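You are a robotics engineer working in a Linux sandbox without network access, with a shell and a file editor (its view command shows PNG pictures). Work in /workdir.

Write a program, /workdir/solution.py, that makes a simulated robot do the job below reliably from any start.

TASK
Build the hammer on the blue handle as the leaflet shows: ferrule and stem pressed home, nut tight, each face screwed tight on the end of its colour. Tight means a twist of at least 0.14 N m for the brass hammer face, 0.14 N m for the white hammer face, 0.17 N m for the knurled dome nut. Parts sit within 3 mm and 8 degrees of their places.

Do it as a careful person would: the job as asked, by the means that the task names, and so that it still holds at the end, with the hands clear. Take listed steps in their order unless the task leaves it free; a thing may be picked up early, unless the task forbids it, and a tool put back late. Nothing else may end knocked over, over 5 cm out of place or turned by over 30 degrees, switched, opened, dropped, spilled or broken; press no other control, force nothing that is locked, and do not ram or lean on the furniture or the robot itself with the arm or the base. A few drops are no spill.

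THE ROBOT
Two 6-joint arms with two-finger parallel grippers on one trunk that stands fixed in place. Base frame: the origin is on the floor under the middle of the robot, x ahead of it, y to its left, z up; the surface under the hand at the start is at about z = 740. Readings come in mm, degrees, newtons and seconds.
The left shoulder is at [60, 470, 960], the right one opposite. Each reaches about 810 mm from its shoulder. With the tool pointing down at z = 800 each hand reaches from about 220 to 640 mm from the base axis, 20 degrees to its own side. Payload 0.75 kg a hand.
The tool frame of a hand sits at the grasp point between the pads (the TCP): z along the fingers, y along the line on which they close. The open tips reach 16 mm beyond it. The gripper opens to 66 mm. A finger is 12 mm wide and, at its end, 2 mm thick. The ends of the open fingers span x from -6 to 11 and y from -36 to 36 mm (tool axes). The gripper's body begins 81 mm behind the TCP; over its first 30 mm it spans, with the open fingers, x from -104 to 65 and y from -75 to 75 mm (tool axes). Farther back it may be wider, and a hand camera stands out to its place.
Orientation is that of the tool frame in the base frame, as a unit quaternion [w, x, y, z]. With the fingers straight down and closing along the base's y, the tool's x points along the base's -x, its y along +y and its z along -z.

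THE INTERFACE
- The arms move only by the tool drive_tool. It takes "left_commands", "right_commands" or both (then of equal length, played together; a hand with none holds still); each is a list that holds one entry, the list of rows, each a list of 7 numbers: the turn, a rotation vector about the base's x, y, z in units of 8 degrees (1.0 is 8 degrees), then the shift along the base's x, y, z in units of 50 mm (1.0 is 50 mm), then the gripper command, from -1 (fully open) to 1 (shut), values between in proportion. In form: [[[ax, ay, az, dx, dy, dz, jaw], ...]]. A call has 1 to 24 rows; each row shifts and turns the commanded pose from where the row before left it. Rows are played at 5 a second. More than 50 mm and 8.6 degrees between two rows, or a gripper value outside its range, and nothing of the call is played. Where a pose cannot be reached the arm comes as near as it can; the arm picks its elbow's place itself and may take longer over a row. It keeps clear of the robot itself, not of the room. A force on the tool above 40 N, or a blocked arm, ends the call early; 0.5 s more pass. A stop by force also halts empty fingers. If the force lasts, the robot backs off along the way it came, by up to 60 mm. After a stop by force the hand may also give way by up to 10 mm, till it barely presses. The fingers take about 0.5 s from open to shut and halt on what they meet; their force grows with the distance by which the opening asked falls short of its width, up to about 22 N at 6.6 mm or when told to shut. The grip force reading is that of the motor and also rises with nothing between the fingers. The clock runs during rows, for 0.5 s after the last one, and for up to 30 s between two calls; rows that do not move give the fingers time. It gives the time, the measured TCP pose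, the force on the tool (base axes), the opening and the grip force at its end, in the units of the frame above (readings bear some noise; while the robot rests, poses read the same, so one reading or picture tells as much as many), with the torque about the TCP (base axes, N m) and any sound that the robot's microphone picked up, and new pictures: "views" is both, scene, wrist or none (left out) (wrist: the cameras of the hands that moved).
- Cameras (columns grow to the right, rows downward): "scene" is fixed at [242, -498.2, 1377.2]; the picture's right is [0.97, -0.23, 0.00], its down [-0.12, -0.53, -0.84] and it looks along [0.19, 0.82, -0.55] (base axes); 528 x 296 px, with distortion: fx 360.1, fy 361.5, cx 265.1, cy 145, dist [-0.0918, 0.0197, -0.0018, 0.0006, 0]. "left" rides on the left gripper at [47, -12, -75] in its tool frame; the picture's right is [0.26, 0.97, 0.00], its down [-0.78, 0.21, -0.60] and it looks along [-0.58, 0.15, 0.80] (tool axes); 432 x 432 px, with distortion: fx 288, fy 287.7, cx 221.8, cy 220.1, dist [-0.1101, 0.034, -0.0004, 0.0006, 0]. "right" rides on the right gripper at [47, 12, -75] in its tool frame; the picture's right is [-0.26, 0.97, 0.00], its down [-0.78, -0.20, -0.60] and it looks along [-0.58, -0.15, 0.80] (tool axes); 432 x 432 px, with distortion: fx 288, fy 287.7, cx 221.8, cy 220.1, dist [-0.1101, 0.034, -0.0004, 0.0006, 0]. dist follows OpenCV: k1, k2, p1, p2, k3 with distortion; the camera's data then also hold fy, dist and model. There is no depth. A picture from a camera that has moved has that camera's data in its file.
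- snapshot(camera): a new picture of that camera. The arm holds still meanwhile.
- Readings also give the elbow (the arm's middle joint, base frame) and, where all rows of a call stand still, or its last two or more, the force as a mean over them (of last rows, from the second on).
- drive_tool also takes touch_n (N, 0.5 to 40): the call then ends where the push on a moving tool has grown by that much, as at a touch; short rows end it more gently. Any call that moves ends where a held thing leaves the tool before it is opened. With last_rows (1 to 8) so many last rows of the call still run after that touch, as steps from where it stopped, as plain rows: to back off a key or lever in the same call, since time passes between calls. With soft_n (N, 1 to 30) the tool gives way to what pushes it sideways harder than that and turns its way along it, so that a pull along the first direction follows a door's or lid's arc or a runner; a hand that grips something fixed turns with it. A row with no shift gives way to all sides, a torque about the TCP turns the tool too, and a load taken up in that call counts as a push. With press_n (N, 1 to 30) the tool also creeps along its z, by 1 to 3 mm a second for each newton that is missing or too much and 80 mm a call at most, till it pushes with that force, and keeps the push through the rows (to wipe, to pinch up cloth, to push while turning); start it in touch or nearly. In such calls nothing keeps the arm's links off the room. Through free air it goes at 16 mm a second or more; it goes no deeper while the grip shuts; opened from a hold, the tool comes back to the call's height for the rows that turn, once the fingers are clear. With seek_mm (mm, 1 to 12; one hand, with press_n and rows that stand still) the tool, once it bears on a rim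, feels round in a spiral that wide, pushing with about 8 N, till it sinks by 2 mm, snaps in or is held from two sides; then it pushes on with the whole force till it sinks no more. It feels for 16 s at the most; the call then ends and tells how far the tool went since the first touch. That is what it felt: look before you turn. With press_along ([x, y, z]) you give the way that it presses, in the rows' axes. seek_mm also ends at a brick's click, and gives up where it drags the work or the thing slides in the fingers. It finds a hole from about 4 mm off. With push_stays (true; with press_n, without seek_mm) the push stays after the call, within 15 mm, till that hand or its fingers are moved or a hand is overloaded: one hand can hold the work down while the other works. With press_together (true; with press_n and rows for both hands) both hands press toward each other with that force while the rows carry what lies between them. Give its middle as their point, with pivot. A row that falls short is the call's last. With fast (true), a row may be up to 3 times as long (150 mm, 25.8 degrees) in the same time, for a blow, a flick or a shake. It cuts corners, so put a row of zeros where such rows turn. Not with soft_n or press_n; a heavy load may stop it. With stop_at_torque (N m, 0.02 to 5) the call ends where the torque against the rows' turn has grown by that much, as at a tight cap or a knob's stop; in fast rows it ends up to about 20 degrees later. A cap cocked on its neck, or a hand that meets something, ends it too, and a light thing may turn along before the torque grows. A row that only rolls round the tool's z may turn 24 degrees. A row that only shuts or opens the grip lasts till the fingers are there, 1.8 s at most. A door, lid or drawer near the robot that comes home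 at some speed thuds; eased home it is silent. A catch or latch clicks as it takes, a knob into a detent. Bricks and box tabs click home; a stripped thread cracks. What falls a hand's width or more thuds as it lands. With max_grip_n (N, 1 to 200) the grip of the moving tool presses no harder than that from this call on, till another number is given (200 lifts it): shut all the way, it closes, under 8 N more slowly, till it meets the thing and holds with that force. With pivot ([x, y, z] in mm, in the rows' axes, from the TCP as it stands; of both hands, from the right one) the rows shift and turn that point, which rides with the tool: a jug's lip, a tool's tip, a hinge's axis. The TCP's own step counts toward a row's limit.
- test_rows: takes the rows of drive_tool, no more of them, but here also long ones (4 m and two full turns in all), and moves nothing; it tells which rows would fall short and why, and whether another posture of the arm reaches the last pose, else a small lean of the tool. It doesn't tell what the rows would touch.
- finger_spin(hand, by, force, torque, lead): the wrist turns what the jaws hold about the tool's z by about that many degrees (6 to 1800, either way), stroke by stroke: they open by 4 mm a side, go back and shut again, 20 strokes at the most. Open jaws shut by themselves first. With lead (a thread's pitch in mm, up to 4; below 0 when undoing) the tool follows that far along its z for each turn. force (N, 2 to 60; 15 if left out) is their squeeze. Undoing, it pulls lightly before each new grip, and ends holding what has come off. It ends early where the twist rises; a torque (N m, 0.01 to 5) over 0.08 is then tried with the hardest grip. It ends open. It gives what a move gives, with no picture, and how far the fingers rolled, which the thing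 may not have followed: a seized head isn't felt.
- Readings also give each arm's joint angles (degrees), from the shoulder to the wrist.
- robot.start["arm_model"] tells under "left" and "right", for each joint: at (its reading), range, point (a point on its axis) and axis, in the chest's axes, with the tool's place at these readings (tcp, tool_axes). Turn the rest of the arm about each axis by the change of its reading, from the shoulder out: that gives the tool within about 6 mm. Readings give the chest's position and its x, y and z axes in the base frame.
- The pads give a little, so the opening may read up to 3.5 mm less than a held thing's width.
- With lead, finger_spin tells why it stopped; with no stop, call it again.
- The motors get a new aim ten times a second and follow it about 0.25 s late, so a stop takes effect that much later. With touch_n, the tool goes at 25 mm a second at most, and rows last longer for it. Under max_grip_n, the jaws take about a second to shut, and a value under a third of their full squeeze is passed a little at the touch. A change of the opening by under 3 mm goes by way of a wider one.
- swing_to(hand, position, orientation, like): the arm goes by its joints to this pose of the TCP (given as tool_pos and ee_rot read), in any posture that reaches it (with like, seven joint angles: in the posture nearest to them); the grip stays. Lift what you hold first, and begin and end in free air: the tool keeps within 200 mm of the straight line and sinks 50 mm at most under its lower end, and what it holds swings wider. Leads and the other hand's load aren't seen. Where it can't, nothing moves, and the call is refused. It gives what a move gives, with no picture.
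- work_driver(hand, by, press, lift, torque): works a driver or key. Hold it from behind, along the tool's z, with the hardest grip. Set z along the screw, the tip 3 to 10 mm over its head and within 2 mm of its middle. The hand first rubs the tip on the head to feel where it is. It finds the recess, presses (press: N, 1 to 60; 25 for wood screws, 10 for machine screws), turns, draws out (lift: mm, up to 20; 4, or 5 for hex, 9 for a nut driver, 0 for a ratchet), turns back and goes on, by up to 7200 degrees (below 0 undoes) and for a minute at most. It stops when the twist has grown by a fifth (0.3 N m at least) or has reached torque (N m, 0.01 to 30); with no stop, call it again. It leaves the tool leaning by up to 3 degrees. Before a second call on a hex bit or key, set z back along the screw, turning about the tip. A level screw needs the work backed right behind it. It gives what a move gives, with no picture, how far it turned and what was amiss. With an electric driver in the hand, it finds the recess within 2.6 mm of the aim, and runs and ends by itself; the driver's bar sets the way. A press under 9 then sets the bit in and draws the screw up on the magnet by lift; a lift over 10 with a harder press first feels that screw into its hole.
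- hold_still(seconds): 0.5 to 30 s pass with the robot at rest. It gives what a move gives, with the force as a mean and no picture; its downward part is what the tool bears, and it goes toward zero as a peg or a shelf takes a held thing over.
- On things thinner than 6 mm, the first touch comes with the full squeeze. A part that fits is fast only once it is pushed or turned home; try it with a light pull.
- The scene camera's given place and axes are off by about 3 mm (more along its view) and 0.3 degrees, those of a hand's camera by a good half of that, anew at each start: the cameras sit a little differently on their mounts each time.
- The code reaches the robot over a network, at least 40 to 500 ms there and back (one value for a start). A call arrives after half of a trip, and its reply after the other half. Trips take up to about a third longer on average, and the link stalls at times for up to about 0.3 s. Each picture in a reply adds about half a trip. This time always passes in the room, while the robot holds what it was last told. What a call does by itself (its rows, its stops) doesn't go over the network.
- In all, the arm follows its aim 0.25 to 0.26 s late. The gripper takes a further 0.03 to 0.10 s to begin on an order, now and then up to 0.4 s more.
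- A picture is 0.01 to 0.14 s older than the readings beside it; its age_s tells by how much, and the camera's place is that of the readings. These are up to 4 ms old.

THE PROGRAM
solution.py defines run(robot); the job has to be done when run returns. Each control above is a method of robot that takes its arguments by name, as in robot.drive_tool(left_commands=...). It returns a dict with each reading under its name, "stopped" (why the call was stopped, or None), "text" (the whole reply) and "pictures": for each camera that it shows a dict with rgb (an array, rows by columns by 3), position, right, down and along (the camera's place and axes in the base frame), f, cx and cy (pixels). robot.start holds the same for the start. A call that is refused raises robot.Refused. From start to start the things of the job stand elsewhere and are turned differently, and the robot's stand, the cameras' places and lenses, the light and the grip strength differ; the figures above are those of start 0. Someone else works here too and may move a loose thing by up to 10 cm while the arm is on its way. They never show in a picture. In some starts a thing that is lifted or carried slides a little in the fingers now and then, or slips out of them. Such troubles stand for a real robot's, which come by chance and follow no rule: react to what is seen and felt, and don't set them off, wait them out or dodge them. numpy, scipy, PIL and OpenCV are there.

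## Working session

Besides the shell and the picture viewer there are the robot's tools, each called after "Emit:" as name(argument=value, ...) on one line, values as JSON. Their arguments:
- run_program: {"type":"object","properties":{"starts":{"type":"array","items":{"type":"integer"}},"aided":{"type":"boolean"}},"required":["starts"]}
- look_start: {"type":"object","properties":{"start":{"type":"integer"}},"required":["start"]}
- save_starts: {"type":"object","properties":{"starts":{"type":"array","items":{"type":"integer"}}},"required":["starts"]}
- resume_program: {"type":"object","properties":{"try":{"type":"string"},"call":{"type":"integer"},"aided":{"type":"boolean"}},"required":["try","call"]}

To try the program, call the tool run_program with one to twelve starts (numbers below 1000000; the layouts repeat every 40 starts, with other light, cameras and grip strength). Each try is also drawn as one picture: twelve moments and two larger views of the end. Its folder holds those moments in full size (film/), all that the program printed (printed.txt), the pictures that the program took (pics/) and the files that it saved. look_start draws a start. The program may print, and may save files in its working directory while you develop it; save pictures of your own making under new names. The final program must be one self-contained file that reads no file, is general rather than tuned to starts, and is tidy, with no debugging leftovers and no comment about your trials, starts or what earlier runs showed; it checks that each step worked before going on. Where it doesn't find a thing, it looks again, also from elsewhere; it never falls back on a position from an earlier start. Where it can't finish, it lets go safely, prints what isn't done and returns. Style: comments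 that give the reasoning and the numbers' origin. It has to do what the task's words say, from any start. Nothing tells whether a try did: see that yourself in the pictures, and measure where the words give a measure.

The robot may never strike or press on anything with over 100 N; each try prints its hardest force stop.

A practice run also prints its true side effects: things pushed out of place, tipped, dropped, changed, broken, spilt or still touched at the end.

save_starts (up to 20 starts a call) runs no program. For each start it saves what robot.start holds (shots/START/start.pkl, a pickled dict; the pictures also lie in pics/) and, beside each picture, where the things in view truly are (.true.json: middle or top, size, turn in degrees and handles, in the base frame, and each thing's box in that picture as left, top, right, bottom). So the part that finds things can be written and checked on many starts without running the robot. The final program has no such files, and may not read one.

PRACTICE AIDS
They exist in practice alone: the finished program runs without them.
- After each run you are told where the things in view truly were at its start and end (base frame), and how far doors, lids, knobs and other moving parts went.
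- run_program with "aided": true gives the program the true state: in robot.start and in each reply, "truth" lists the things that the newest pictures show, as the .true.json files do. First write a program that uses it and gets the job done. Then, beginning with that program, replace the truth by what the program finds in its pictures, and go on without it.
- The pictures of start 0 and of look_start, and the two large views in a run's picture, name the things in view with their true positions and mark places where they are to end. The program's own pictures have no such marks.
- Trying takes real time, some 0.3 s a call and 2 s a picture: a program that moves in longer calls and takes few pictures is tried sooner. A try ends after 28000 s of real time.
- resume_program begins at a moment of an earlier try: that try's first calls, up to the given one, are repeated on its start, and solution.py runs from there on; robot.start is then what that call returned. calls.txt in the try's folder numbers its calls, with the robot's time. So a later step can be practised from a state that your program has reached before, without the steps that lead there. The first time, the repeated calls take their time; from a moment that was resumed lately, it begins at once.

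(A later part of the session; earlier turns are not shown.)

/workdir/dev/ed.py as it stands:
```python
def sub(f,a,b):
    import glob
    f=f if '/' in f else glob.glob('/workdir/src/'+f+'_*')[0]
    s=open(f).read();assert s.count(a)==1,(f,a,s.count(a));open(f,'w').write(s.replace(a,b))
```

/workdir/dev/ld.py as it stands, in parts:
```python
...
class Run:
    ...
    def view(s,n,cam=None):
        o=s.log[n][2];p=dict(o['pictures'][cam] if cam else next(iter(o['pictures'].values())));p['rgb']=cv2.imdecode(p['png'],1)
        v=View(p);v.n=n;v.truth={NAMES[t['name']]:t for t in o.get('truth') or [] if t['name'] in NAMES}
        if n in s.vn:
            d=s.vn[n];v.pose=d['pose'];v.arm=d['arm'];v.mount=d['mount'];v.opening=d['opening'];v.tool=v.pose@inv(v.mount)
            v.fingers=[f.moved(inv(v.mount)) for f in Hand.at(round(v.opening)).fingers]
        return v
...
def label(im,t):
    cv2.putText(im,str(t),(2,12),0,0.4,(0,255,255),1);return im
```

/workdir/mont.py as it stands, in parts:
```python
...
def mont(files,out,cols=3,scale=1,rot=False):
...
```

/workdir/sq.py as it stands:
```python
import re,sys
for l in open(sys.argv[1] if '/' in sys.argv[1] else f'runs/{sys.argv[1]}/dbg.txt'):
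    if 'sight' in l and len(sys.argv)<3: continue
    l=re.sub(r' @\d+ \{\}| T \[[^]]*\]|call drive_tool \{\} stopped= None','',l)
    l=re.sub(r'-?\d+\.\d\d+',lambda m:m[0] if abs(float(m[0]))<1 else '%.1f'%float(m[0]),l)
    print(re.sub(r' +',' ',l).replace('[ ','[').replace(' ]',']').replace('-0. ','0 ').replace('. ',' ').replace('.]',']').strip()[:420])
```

```bash
cd /workdir && cat src/k_screwing.py dev/harness.py dev/xc.py dev/xs.py dev/x14.py dev/x16.py build.py dev/ld.py dev/fake.py show.sh
```

```text
# ------------------------------------------------------------------------------------ screwing
# The handle spins freely in its block, so one hand steadies the hammer while the other turns.

FULL_ROLL = 160
# Fingers that slip round a part which is home walk off it within some 100 degrees.
SHORT_ROLL = 35


def spin_posture(arm, part):
    """The posture with the wrist's axis through the part, and its lean: as much as the arm's reach calls for."""
    place = arm.cell.hammer @ part.place
    point, axis, leans = apply(place, part.hold), place[:3, 2], np.arange(0, 25, 0.5)
    hinge = unit(np.cross(axis, arm.calibration.shoulder[:3, 3] - point))
    tools = shift(point) @ turn(hinge, leans) @ frame(0 * Z, -axis) @ shift(-part.depth * Z)
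    postures = arm.calibration.joints(tools @ twist(arm.calibration.error[12:])) * (1, 1, 1, 1, 1, 0)
    # With the elbow straighter than this, the scatter of its aim grows to several millimetres of height.
    first = np.argmax((leeway(postures) > 0) & (postures[:, 2] > 36))
    return postures[first], leans[first]


def steady(arm, hold, part):
    """Takes hold of the hammer, clear of the room that the other hand sweeps as it turns the part."""
    cell, opening = arm.cell, hold.width + 24
    if arm.held is hold:
        return
    work = arm.other.calibration.tool(spin_posture(arm.other, part)[0])
    room = [Solid.cylinder(*size).moved(work) for size in ((55, (-70, -5)), (85, (-92, -68)), (118, (-170, -92)))]
    tools = cell.hammer @ hold.seat @ inv(hold.grips)
    costs = arm.awkwardness(np.array([tools @ shift(-back * Z) for back in (hold.approach, 30, 0)]),
                            cell.surroundings() + room, opening)
    if not np.isfinite(costs.min()):
        raise Trouble(f"the {arm.name} hand cannot get at the {hold.name}")
    arm.travel(tools[costs.argmin()] @ shift(-hold.approach * Z))
    arm.open(opening)
    sight_hammer(arm)
    # Fingers that shut on the flats a little askew bring the head back in line with the arms.
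    hold.pose = cell.hammer @ turn(Z, -untwist(cell.hammer)[5].clip(-10, 10)) @ hold.seat
    take(arm, hold, hold.pose @ inv(hold.grips[costs.argmin()]))
    cell.hammer = hold.pose @ inv(hold.seat)


def first_turn(arm, seat):
    """Turns the part about its own axis as far as the arm can: by the wrist alone, unless the hand leans."""
    if pitch_of(arm.grip) < 9:
        arm.roll(FULL_ROLL - arm.command[5])
    else:
        postures = arm.calibration.joints(seat @ turn(Z, -np.arange(0, 200, 5)) @ inv(seat) @ arm.tool)
        arm.follow(postures[np.cumprod(leeway(postures) > -2) > 0], free=False)


def start_thread(arm):
    """Sets the part on the plain tip of its thread and turns it, till a light pull no longer takes it off."""
    cell, part = arm.cell, arm.held
    for count in range(8):
        seat = bring(arm) @ shift([*cell.random.normal(0, min(0.4 * count, 1.2), 2), 0])
        foot, start = arm.grip[:3, 3], arm.joints[5]
        arm.advance(foot, seat, part.ledges[0] - 5)
        for _ in range(3):
            if arm.place(foot, seat)[0][2] > part.ledges[0] - 1:
                arm.peck(foot, seat, 8)
        arm.push(foot, seat, 2.5)
        first_turn(arm, seat)
        part.gap = part.thread - part.lead * (arm.joints[5] - start) / 360
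        # The steadying hand yields too, so the pull is judged by the distance between the hands.
        before = apply(inv(arm.other.tool) @ arm.tool, foot)
        arm.advance(foot, seat, part.thread + 10)
        if norm(apply(inv(arm.other.tool) @ arm.tool, foot) - before) < 3:
            arm.push(foot, seat, 0)
            part.mounted = True
            return
        arm.glide(seat @ shift((part.ledges[0] + HOVER) * Z) @ inv(seat) @ arm.tool)
    raise Trouble(f"the {part.name} does not take on its thread")


def regrip(arm, part, roll, aside, idle=None):
    """Lets go of the part, rolls the wrist back to that angle, and grips it again where it is seen.

    To the list idle it adds what the torque reads while the wrist rolls forward with nothing in the hand.
    """
    cell, tips, level = arm.cell, np.array([aside, 0, Hand.TIP]), max(part.gap + 3, 4.5)
    clear = 12 if part.shape is NUT else level  # round the nut, the fingertips pass over the head
    posture = np.r_[spin_posture(arm, part)[0][:5], roll]
    if arm.held is part:
        arm.open(part.width + 14)
        arm.settle(Hand.TIP * Z, cell.hammer @ part.seat @ shift(clear * Z), 3, 3)
        arm.roll(roll - arm.command[5])
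    else:
        arm.travel(arm.calibration.tool(posture) @ shift(-part.approach * Z))
        arm.open(part.width + 14)
        sight_hammer(arm)
        arm.held, posture = part, np.r_[spin_posture(arm, part)[0][:5], roll]
    tool = arm.calibration.tool(posture)
    if angle(tool[:3, 2], arm.tool[:3, 2]) > 2.5 or norm(tool[:3, 3] - arm.tool[:3, 3]) > 20:
        arm.glide(tool @ shift((part.gap - clear) * Z), 5)
    for _ in range(0 if idle is None or len(idle) > 5 else 3):
        arm.roll(4, rest=0)
        idle.append(arm.resistance)
    sight_hammer(arm)
    arm.settle(tips, cell.hammer @ part.seat @ shift(level * Z), 1.2, 1.5)
    arm.open(0)
    if abs(arm.opening - part.width) > 4:
        raise Trouble(f"the {arm.name} hand shut to {arm.opening:.0f} mm on the {part.name}")


def run_down(arm, nut):
    """Turns the nut till it clamps the head. The stem then creeps round in the handle, and the head shows it."""
    cell, closed = arm.cell, 0
    for _ in range(60):
        # A hand that leans rides up and down on the nut as it rolls, which also calls for short strokes.
        reach = SHORT_ROLL if nut.gap < 1.5 else 45 if spin_posture(arm, nut)[1] > 7 else FULL_ROLL
        before = cell.hammer
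        regrip(arm, nut, -reach, 1.5)
        nut.gap = (nut.gap + sight_gap(cell, nut, [arm.views[-1]])[0]) / 2
        closed += nut.gap < 0.6
        if closed > 6 or closed > 1 and untwist(inv(before) @ cell.hammer)[5] < -3:
            return
        try:
            arm.roll(2 * reach)
        except Stopped:
            if nut.gap < 1.8:
                return
        nut.gap = max(nut.gap - nut.lead * reach / 180, 0)
    raise Trouble("the nut does not come down")


def square_up(arm, nut):
    """Spins the whole hammer by its nut till the head lies across the board, where both hands can get at it."""
    for _ in range(6):
        yaw = untwist(arm.cell.hammer)[5].clip(-2 * SHORT_ROLL, 2 * SHORT_ROLL)
        if abs(yaw) < 10:
            break
        if arm.other.held:
            arm.other.release()
        regrip(arm, nut, -yaw / 2, 1.5)
        arm.roll(yaw)
        arm.cell.hammer = arm.cell.hammer @ turn(Z, -yaw)
        sight_hammer(arm)


def tighten(arm, part, grips):
    """Turns the part in small steps while it feels the torque. Tells whether the part has proved tight."""
    reach = SHORT_ROLL if part.shape is NUT else FULL_ROLL
    idle, peaks = [], []
    for _ in range(grips):
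        step, slow_steps, peak = 4, 8 * (part.gap < 0.5 or any(np.array(peaks[-1:]) > 1)), 0.0
        regrip(arm, part, -reach, 2.0, idle)
        while arm.command[5] + step < reach + 5 and peak < 2 * part.torque and (slow_steps or peak < part.torque):
            arm.roll(step, rest=0)
            part.gap = max(part.gap - part.lead * step / 360, 0)
            torque = arm.resistance - np.percentile(idle, 70)
            dbg('net %.3f'%torque,'%.3f'%arm.resistance,'%.0f'%arm.joints[5],arm.opening)
            # Once the part is home the torque grows by 0.01 N m a degree, till the fingers slip near 0.3 N m.
            slow_steps = 7 if torque >= part.torque > peak else max(slow_steps - 1, 0)
            step, peak = 4 if slow_steps else 18, max(peak, torque)
        peaks.append(peak / part.torque)
        # The thread's own friction is in the reading too, so the measure has to be passed well and repeatedly.
        if any(len(peaks) >= times and min(peaks[-times:]) >= factor for times, factor in ((2, 1.9), (3, 1.5), (5, 1.15))):
            return True
    return False


def screw_on(cell, part):
    """The left arm is the one that reaches over the hammer; each face is turned by the arm on its side."""
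    is_nut = part.shape is NUT
    if part.mounted:
        arm = cell.arms[0 if is_nut or (cell.hammer @ part.seat)[1, 2] > 0 else 1]
    else:
        arm = fetch(cell, part)
        cell.park(arm.other)
        arm.travel(best_seat(arm, part, arm.grip)[1] @ shift((part.ledges[0] + HOVER) * Z) @ inv(arm.grip))
        steady(arm.other, cell.handle if is_nut else cell.flats, part)
        start_thread(arm)
    if is_nut:
        steady(arm.other, cell.handle, part)
        run_down(arm, part)
        square_up(arm, part)
        arm.release()
    steady(arm.other, cell.flats, part)
    tight = tighten(arm, part, 7 if is_nut else 14)
    arm.release()
    cell.park(arm.other)
    return tight
import pickle, time, traceback, zlib
np.set_printoptions(precision=2,suppress=True,linewidth=220)
NAMES={'hammer ferrule':'ferrule','steel hammer stem':'stem','copper neck sleeve':'sleeve','black hammer head':'head','knurled dome nut':'nut','brass hammer face':'brass face','white hammer face':'white face','drilled hammer handle':'handle','steel holding block':'block'}
def extra(o):
    return ' | '.join(l for l in o['text'].split('\n') if l and not l.startswith(('left_','right_','chest','time_s','left joints','right joints','stops so far')))
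class Log:
    def __init__(s,robot):
        s.r=robot;s.start=robot.start;s.Refused=robot.Refused;s.log=[('start',{},robot.start)];s.truth={};s.notes=[];s.see(robot.start);s.f=open('dbg.txt','w');s.t0=time.time()
    def see(s,o):
        for t in o.get('truth') or []:
            if t['name'] in NAMES: s.truth[NAMES[t['name']]]=dict(t,n=len(s.log)-1)
            if t['name']=='hammer parts board': s.H=np.array(t['centre'])+(10,0,-7)
    def __getattr__(s,n):
        def f(**k):
            o=getattr(s.r,n)(**k);s.log.append((n,k,o));s.see(o)
            e=extra(o)
            if e and n!='snapshot': dbg('   call',n,{a:b for a,b in k.items() if not isinstance(b,list)},'stopped=',o.get('stopped'),e)
            return o
        return f
    def save(s):
        for n,k,o in s.log:
            for p in (o.get('pictures') or {}).values():
                if 'rgb' in p: p['png']=cv2.imencode('.png',np.asarray(p.pop('rgb')))[1]
        pickle.dump((s.log,s.notes),open('log.pkl','wb'))
def dbg(*a):
    print(f'[{len(LOG.log)-1}]',*a,file=LOG.f,flush=True)
def note(kind,**k): LOG.notes.append(dict(k,kind=kind,n=len(LOG.log)-1))
_snap=Arm.snapshot
def snap(self):
    v=_snap(self);v.n=len(LOG.log)-1;note('view',arm=self.name,pose=v.pose,mount=self.mount,opening=self.opening,of=v.n);return v
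Arm.snapshot=snap
_sight=Arm.sight_bench
def sight(self,view):
    before=self.calibration.tool(view.joints);n0=len(self.calibration.sightings)
    fit=_sight(self,view)
    dbg('   sight',self.name,view.n,'n',fit.count,'sup %.2f'%fit.support,'used',len(self.calibration.sightings)-n0,'chg',untwist(inv(before)@self.calibration.tool(view.joints)))
    for v in self.views: note('view',arm=self.name,pose=v.pose,mount=self.mount,of=v.n)
    return fit
Arm.sight_bench=sight
def truth(name):
    t=LOG.truth[name];H=np.array(LOG.H)
    return t['centre']-H
def tr(name):
    if name not in LOG.truth: return ''
    t=LOG.truth[name];return f"TRUTH {name} {truth(name)} tilt {t['tilt']} yaw {t['yaw']}"+('' if t['n']==len(LOG.log)-1 else ' OLD')
_sl=Arm.sight_load
def sl(a):
    note('load',name=a.held.name,grip=a.grip.copy());f=_sl(a);dbg('inhand',a.name,'at',apply(a.grip,a.held.hold),'pitch %.1f'%pitch_of(a.grip),'w',a.opening,f.count,round(f.support,2),'centre',apply(f.pose,Z*a.held.shape.length/2),'tilt %.1f'%angle(f.pose[:3,2],Z),tr(a.held.name));note('fit',name=a.held.name,pose=f.pose,views=[a.views[-1].n]);return f
Arm.sight_load=sl
_sh=sight_hammer
def sight_hammer(a,*r):
    v=_sh(a,*r);f=v.fit;dbg('hammer',a.name[0],f.count,round(f.support,2),untwist(f.pose)[3:],apply(f.pose,203.7*Z),tr('head')[:32]);note('hammer',pose=f.pose,of=v.n,members=[(p.name,p.gap) for p in a.cell.parts if p.mounted]);return v
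def tgap(p): return norm(truth(p.name)-truth('head'))-(33 if 'face' in p.name else 22) if p.name in LOG.truth and 'head' in LOG.truth else -1
_rg=regrip
def regrip(a,p,*r):
    _rg(a,p,*r);dbg('regrip',p.name,'gap %.1f true %.1f'%(p.gap,tgap(p)),'tips',a.place(np.array([r[1],0,16.1]),a.cell.hammer@p.seat)[0],'lean %.1f'%angle(-a.tool[:3,2],(a.cell.hammer@p.seat)[:3,2]),'w',a.opening,a.other.opening,'J6',r[0])
def wrap(name,show=lambda r:''):
    f=globals()[name]
    def g(*a,**k):
        dbg('>',name,*[x.name for x in a if hasattr(x,'name')],'t %.0f'%next(o['time_s'] for _,_,o in LOG.log[::-1] if 'time_s' in o));r=f(*a,**k)
        if show(r): dbg('<',name,show(r))
        return r
    globals()[name]=g
for n_ in ('take','steady','start_thread','first_turn','run_down','square_up','tighten','put_down','hand_over','bring','pass_ledge','press_home'): wrap(n_)
wrap('plan_grasp',lambda g:f'{g.cost:.1f} {g.arm.name} pitch {pitch_of(g.grip):.0f} open {g.opening:.0f}' if g.arm else 'none')
def checkpoint(cell):
    d=dict(cell={k:v for k,v in cell.__dict__.items() if isinstance(v,np.ndarray)},parts=[(p.pose,p.mounted,{k:getattr(p,k) for k in ('gap','done','seen') if hasattr(p,k)}) for p in cell.parts],truth=LOG.truth,H=getattr(LOG,'H',None),arms=[{**{k:v for k,v in a.__dict__.items() if k not in('cell','calibration','views','held')},'cal':a.calibration.__dict__,'held':'flats' if a.held is cell.flats else a.held.name if a.held else None} for a in cell.arms])
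    n=len(LOG.log)-1;pickle.dump(d,open(f'ck{n}.pkl','wb'));dbg('checkpoint',n)
def restore(robot):
    global cell
    import base64;d=pickle.loads(base64.b64decode(CK));cell=object.__new__(Cell);cell.__dict__.update(d['cell'],robot=robot,reply=robot.start,parts=make_parts(),arms=[],sounds=[],clutter=[],views=[],random=np.random.default_rng(0))
    if 'handle' in d['cell']: cell.hammer=cell.handle
    cell.handle,cell.flats=make_holds()
    LOG.truth={**{k:dict(t,n=-1) for k,t in d['truth'].items()},**LOG.truth};LOG.H=d['H']
    for p,P in zip(cell.parts,d['parts']): p.pose,p.mounted=P[:2];p.__dict__.update(*P[2:])
    for s in d['arms']:
        a=object.__new__(Arm);a.__dict__.update(s);a.cell=cell;a.calibration=object.__new__(Calibration);a.calibration.__dict__.update(s['cal']);a.views=deque(maxlen=12);a.held={**{p.name:p for p in cell.parts},'handle':cell.handle,'flats':cell.flats}.get(s['held']);cell.arms.append(a)
    return cell
_run=globals().get('run')
def run(robot):
    global LOG
    LOG=Log(robot)
    try: globals().get('main',_run)(LOG)
    except Exception: dbg(traceback.format_exc());print(traceback.format_exc().splitlines()[-1])
    finally:
        print('calls',len(LOG.log),'real %.0f cpu %.0f'%(time.time()-LOG.t0,time.process_time()));LOG.save()
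def cam_poses(arm,target,dist,elev,azims,rolls=np.arange(-180,180,20)):
    out=[]
    for a in azims:
        d=np.array([np.cos(np.radians(a))*np.cos(np.radians(elev)),np.sin(np.radians(a))*np.cos(np.radians(elev)),np.sin(np.radians(elev))])
        out.append(frame(target+dist*d,-d)@turn(Z,rolls))
    return np.concatenate(out)
def pickview(arm,cams,gap=15):
    q=arm.calibration.joints(cams@inv(arm.mount));q=q[leeway(q)>3]
    if not len(q): return None
    q=q[arm.clearance(q,arm.cell.solids()+arm.other.solids())>gap]
    if not len(q): return None
    return q[sweep(q,arm.joints).argmin()]
def calibrate(cell):
    for a in cell.arms: a.aim(a.joints+a.lead.mean(0))
    for a in cell.arms[::-1]: a.travel(cell.PARK[a.name])
    for a,s in zip(cell.arms,(1,-1)):
        vs=[]
        for t,d,e,az,r in [((-20,90*s,0),400,75,130*s,0),((-20,60*s,0),350,60,150*s,60),((-30,0,0),380,70,100*s,-60),((-40,100*s,0),300,88,100*s,100)]:
            q=a.calibration.joints(cam_poses(a,np.array(t),d,e,[az-20,az,az+20])@inv(a.mount));q=q[leeway(q)>3]
            q=q[a.clearance(q,cell.solids())>24] if len(q) else q
            if not len(q): dbg('no view');continue
            a.travel(q[abs(q[:,5]-r).argmin()]);vs.append(a.snapshot())
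        m0=a.mount;f=a.find_mount(vs);dbg('mount',f.support,untwist(inv(m0)@a.mount))
        for v in vs: a.sight_bench(v)
        dbg(a.calibration.error)
        a.travel(cell.PARK[a.name])

def setup(robot):
    global cell
    cell=Cell(robot);calibrate(cell)
    for p in cell.parts: fromtruth(p)
    vs=[v for a in cell.arms for v in a.views]
    poses=[Leaflet.stood(155,y) for y in range(-6,7,2)];off=grid(range(-30,60,2),range(-40,41,3),[0])
    f=Fit(Leaflet,peaks(scan(Leaflet,poses,off,vs),poses,off,1)[0],vs,spread((3,5,3),(0.5,0.5,2)),(4,3,2));cell.leaflet=f.pose;dbg('leaflet',f.support,untwist(f.pose))
    return cell
def fromtruth(p):
    t=LOG.truth[p.name];p.pose=shift(truth(p.name))@turn(X,180*((p.name=='white face')!=(t['tilt']>150)))@shift(-Z*p.shape.length/2)
def st(a,t=''):
    s=f"{t} {a.name} w {a.opening} F {a.reading('ft_force')} Tq {a.reading('torque')}"
    if a.held is not None: P=a.tool@a.grip;s+=f" part {P[:3,3]} ax {np.degrees(P[:3,2])}"
    else: s+=f" tool {a.tool[:3,3]}"
    dbg(s)
def locate(cell,p):
    if p.pose is None or norm(apply(p.pose,Z*p.shape.length/2)-truth(p.name))>6 and p.name!='head' and truth(p.name)[2]<30+30*(p.name=='stem'): fromtruth(p)
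def still_there(cell,p,v):
    if norm(apply(p.pose,Z*p.shape.length/2)-truth(p.name))>6: return False
    f=search_near(p.shape,p.pose,[v],spread((2,2,0.02),(0.1,0.1,5 if p.name=='head' else .01)));p.pose=f.pose;dbg('seen',p.name,f.move,f.support);return True
def rel(a,p):
    "position of the part's foot by arm a, in the seat frame as carried by the holder"
    o=a.other;seat=o.tool@a.cell.REL
    return apply(inv(seat)@a.tool,a.grip[:3,3])
def tgap(p):
    d=truth(p.name)-truth('head');return norm(d)-(33 if 'face' in p.name else 22)
def T(a,p,t=''):
    a.snapshot();dbg(t,a.name[0],'w',a.opening,a.other.opening,'F',a.reading('ft_force'),'res %.3f'%a.resistance,'J6 %.0f'%a.joints[5],'foot',a.place(a.grip[:3,3],a.cell.seat)[0],'rel',rel(a,p),'TRUE',truth(p.name),truth('head'),'gap %.1f'%tgap(p),'tilt',LOG.truth[p.name]['tilt'])
def main(robot):
    if 'CK' in globals(): cell=restore(robot)
    else:
        cell=setup(robot)
        for p in cell.parts[1:]: move_aside(cell,p)
    for p in cell.parts:
        if p.mounted: continue
        for k in range(3):
            try: dbg('DONE',(screw_on if p.torque else slide_on)(cell,p),tr(p.name));checkpoint(cell);break
            except Trouble as t:
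                dbg('TROUBLE',t)
                if isinstance(t,Stopped): return
        else: return
    for a in cell.arms: cell.park(a)
def main(robot):
    global cell
    cell=Cell(robot);survey(cell);note('survey',views=[v.n for v in cell.views],leaflet=cell.leaflet);checkpoint(cell)
    P=floor_points(cell,20)+6*Z;c=np.sum([v.sees(P,cell.screens()) for v in cell.views],0);dbg('cover',np.bincount(c))
import sys,glob
parts=[open(f).read().strip('\n') for f in sorted(glob.glob('/workdir/src/*.py'))]
lib='\n\n\n'.join(parts)+'\n'
open('/workdir/dev/lib.py','w').write(lib)
if len(sys.argv)>1 and sys.argv[1]=='lib': sys.exit()
import base64
extra=''.join('\n\n'+(open(f).read() if f.endswith('.py') else 'CK=%r'%base64.b64encode(open(f,'rb').read())) for f in (['/workdir/dev/harness.py']+sys.argv[1:] if len(sys.argv)>1 else []))
compile(lib+extra,'solution.py','exec')
open('/workdir/solution.py','w').write(lib+extra)
import sys; sys.path.insert(0,'/workdir/dev')
from lib import *
import pickle,glob
from mont import mont
np.set_printoptions(precision=2,suppress=True,linewidth=220)
NAMES={'hammer ferrule':'ferrule','steel hammer stem':'stem','copper neck sleeve':'sleeve','black hammer head':'head','knurled dome nut':'nut','brass hammer face':'brass face','white hammer face':'white face','drilled hammer handle':'handle','steel holding block':'block'}
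class Run:
    def __init__(s,name):
        s.name=name;s.log,s.notes=pickle.load(open(f'/workdir/runs/{name}/log.pkl','rb'))
        s.vn={}
        for n in s.notes:
            if n['kind']=='view': s.vn[n['of']]={**s.vn.get(n['of'],{}),**n}
    def view(s,n,cam=None):
        o=s.log[n][2];p=dict(o['pictures'][cam] if cam else next(iter(o['pictures'].values())));p['rgb']=cv2.imdecode(p['png'],1)
        v=View(p);v.n=n;v.truth={NAMES[t['name']]:t for t in o.get('truth') or [] if t['name'] in NAMES}
        if n in s.vn:
            d=s.vn[n];v.pose=d['pose'];v.arm=d['arm'];v.mount=d['mount'];v.opening=d['opening'];v.tool=v.pose@inv(v.mount)
            v.fingers=[f.moved(inv(v.mount)) for f in Hand.at(round(v.opening)).fingers]
        return v
def virtual(v,centre,half,size=300,up=Z):
    """upright virtual close-up; returns image and projector"""
    F=frame(v.eye,centre-v.eye,np.cross(centre-v.eye,up)+1e-6);d=norm(centre-v.eye)
    g=(np.arange(size)+.5)/size*2*half-half;xx,yy=np.meshgrid(g,g)
    px=v.project(apply(F,np.stack([xx,yy,0*xx+d],-1).reshape(-1,3))).reshape(size,size,2).astype(np.float32)
    im=cv2.remap(v.rgb,px[...,0],px[...,1],cv2.INTER_CUBIC)[...,::-1].copy()
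    def pr(P):
        c=apply(inv(F),P);return (c[...,:2]/c[...,2:]*d+half)/(2*half)*size-.5
    return im,pr
def dots(im,px,col=(0,255,0)):
    for u,w in np.rint(px).astype(int):
        if 0<=u<im.shape[1] and 0<=w<im.shape[0]: im[w,u]=col
    return im
def bright(im,g=0.7): return (255*(im/255.)**g).astype(np.uint8)
def label(im,t):
    cv2.putText(im,str(t),(2,12),0,0.4,(0,255,255),1);return im
from dev.ld import *
import json,types
def fake(start):
    r=types.SimpleNamespace(start=pickle.load(open(f'/workdir/shots/{start}/start.pkl','rb')))
    c=Cell(r);c.parts=make_parts();return c
def grip_of(part,phi,cx=3,k=0):
    h,d=part.holds[k];return shift([cx,0,d])@turn(Y,180+np.asarray(phi))@shift(-h*Z)
SEATS=[141.5,123.6,156.7,190.7,216.7]
def truths(start):
    out={}
    for f in sorted(glob.glob(f'/workdir/shots/{start}/pics/*.true.json')):
        d=json.load(open(f))
        for t in (d if isinstance(d,list) else d.get('things',d.get('truth'))):
            out[NAMES.get(t['name'],t['name'])]=t
    H=np.array(out['handle']['centre'])*[1,1,0]+[0,0,754]
    for t in out.values(): t['c']=t['centre']-H
    return out
def setposes(c,s):
    t=truths(s)
    for p in c.parts:
        d=t[p.name];C=d['c'];tilt=d['tilt'] if p.name!='head' else 0
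        out=np.array([-1.,0,0]) if C[0]<-135 and abs(C[1])<230 else np.array([0,np.sign(C[1]),0])
        if C[0]>115: out=-X
        ax=np.cross(Z,out)
        if p.name=='sleeve' and tilt>60: ax=out
        p.pose=shift(C)@turn(ax,tilt)@turn(X,180*(p.name=='white face'))@shift(-Z*p.shape.length/2);p.t=tilt
    c.leaflet=Leaflet.stood(150)
    if 'hammer leaflet' in t:
        l=t['hammer leaflet'];c.leaflet=shift(Y*l['c'][1])@Leaflet.stood(l['c'][0]-96.5,l['yaw']+90)
# usage: show.sh RUNPREFIX [first-call] [width]
for r in runs/$1*; do echo "== $r"; python3 sq.py $r/dbg.txt | grep -v '> plan_grasp\|^~\|^File\|^try' | awk -v n=${2:-0} '{if (match($0,/^\[[0-9]+\]/)) k=substr($0,2,RLENGTH-2)+0; if (k>=n) print}' | cut -c1-${3:-170}; done
```

```bash
cd /workdir && python3 - <<'E'
from dev.ed import sub
sub('a',"x_hint = X if abs(z[0]) < 0.9 else Y","x_hint = np.where(abs(z[..., :1]) < 0.9, X, Y)")
E
python3 build.py dev/x16.py && cat /tmp/t3.py; cat dev/ed.py; cat mont.py
```

```text
from dev.fake import *
import time
def blobmap(views):
    floor=grid(np.arange(-186,190,4),np.arange(-330,331,4),[0]);floor[:,2]=Bench.height(floor)
    points=floor+np.outer((12,30),Z)[:,None]
    total,count=np.zeros((2,)+points.shape[:2])
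    for view in views:
        seen=view.sees(points,[Bench.lip,Bench.block,Bench.holder,Bench.handle])
        pixels=view.project(points[seen])[:,None];radii=view.focal[0]/apply(inv(view.pose),points[seen])[:,2:]*(10,12.5,15)
        for a in np.radians(np.arange(0,360,22.5)):
            across=cv2.dilate((view.contours@np.float32([np.cos(2*a),np.sin(2*a)])).clip(0)**2,np.ones((3,3)))
            total[seen]+=sample(across,pixels+radii[...,None]*(np.cos(a),np.sin(a))).max(axis=(1,2))/16
        count+=seen
    return points,total/(count+0.5),count
ims=[]
for name in '012_start0 012_start19 012_start27 019_start21 027_start6 030_start13 026_start17 041_start23 043_start35 043_start37 043_start38 020_start61'.split():
    r=Run(name);vs=[r.view(n) for n in sorted(r.vn)[:8]];t=truths(int(name.split('start')[1])%40);t0=time.time()
    P,S,C=blobmap(vs);im=S.max(0).reshape(94,-1);ims.append(cv2.cvtColor((im*300).clip(0,255).astype(np.uint8),8))
    P,S=P.reshape(-1,3),S.ravel().copy();out=[]
    for k in range(18):
        i=S.argmax();nm=[n for n in t if norm((t[n]['c']-P[i])[:2])<12];out.append('%s:%d'%(nm[0][:3] if nm else '-',100*S[i]));S[norm((P-P[i])[:,:2],axis=1)<20]=0
    print(name,' '.join(out),'%.1f'%(time.time()-t0))
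mont(ims,'v/a.png',3,2.5,0)
def sub(f,a,b):
    import glob
    f=f if '/' in f else glob.glob('/workdir/src/'+f+'_*')[0]
    s=open(f).read();assert s.count(a)==1,(f,a,s.count(a));open(f,'w').write(s.replace(a,b))
import sys,cv2,numpy as np,os
def mont(files,out,cols=3,scale=1,rot=False):
    ims=[]
    for f in files:
        im=cv2.imread(f) if isinstance(f,str) else f
        if rot: im=im[::-1,::-1].copy()
        im=cv2.resize(im,None,fx=scale,fy=scale,interpolation=cv2.INTER_CUBIC if scale>1 else cv2.INTER_AREA)
        if isinstance(f,str): cv2.putText(im,os.path.basename(f)[:-4],(3,14),0,0.5,(0,255,0),1)
        ims.append(im)
    h=max(i.shape[0] for i in ims);w=max(i.shape[1] for i in ims)
    rows=-(-len(ims)//cols)
    o=np.zeros((rows*h,cols*w,3),np.uint8)
    for k,i in enumerate(ims): o[k//cols*h:k//cols*h+i.shape[0],k%cols*w:k%cols*w+i.shape[1]]=i
    cv2.imwrite(out,o)
if __name__=='__main__':
    mont(sys.argv[5:],sys.argv[1],int(sys.argv[2]),float(sys.argv[3]),int(sys.argv[4]))
```

Emit:
run_program(starts=[18], aided=true)

```text
start 18: the program ran to its end; ended at 97 s after 39 calls; force stops 0; side effects: none; picture: runs/045_start18/film.png
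truly, at the start (base frame, mm): copper neck sleeve middle [517.0, -134.0, 771.0], turned -91.0 degrees; black hammer head middle [477.0, -80.0, 775.0], turned 106.0 degrees; hammer ferrule middle [362.0, 306.0, 748.0], turned -78.0 degrees; steel hammer stem middle [601.0, 63.0, 777.0], turned -112.0 degrees; knurled dome nut middle [310.0, 58.0, 763.0], turned -165.0 degrees; brass hammer face middle [386.0, -28.0, 763.0], turned -9.0 degrees; white hammer face middle [345.0, -155.0, 763.0], turned -4.0 degrees; drilled hammer handle middle [435.0, 55.0, 833.0], turned -90.0 degrees; steel holding block middle [435.0, 55.0, 772.0], turned -90.0 degrees; hammer parts board middle [425.0, 55.0, 761.0], turned -90.0 degrees; orange t-shirt middle [505.0, -694.0, 752.0], its own corners (two of the hem, then the upper outer ends) [[311.0, -691.0, 745.0], [307.0, -704.0, 765.0], [459.0, -776.0, 759.0], [454.0, -614.0, 759.0]], the middle of its top edge [615.0, -708.0, 759.0], 37% lying open; polish bottle middle [350.0, -415.0, 783.0], turned -90.0 degrees; polish bottle middle [440.0, -415.0, 783.0], turned -90.0 degrees; yellow duster middle [393.0, 487.0, 761.0], its own corners [[438.0, 379.0, 741.0], [432.0, 458.0, 741.0], [341.0, 576.0, 743.0], [391.0, 396.0, 750.0]], 19% lying open; hammer leaflet middle [708.0, 74.0, 875.0], turned -90.0 degrees
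truly, at the end (base frame, mm): copper neck sleeve middle [517.0, -134.0, 771.0], turned -91.0 degrees; black hammer head middle [477.0, -80.0, 775.0], turned 106.0 degrees; hammer ferrule middle [362.0, 306.0, 748.0], turned -78.0 degrees; steel hammer stem middle [601.0, 63.0, 777.0], turned -112.0 degrees; knurled dome nut middle [310.0, 58.0, 763.0], turned -165.0 degrees; brass hammer face middle [386.0, -28.0, 763.0], turned -9.0 degrees; white hammer face middle [345.0, -155.0, 763.0], turned -4.0 degrees; orange tin lid middle [350.0, -248.0, 747.0], turned -90.0 degrees; small wax tin middle [350.0, -335.0, 758.0], turned -90.0 degrees; orange tin lid middle [440.0, -248.0, 747.0], turned -90.0 degrees; drilled hammer handle middle [435.0, 55.0, 833.0], turned -90.0 degrees; steel holding block middle [435.0, 55.0, 772.0], turned -90.0 degrees; small wax tin middle [440.0, -335.0, 758.0], turned -90.0 degrees; polish bottle middle [350.0, -415.0, 783.0], turned -90.0 degrees; polish bottle middle [440.0, -415.0, 783.0], turned -90.0 degrees; hammer parts board middle [425.0, 55.0, 761.0], turned -90.0 degrees
calls 40 real 71 cpu 6
```

```bash
cd /workdir && bash show.sh 045; rm -f v/*; cat > /tmp/t1.py <<'E'
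from dev.fake import *
import sys
r=Run(sys.argv[1]);s=[n for n in r.notes if n['kind']=='survey'][0]
mont([label(r.view(n).rgb[...,::-1].copy(),n) for n in s['views']],'v/a.png',5,0.7,0)
E
python3 /tmp/t1.py 045_start18
```

```text
== runs/045_start18
[39] checkpoint 39
[39] cover [26 0 2 6 67 112 103 92 91 72 37 4]
```

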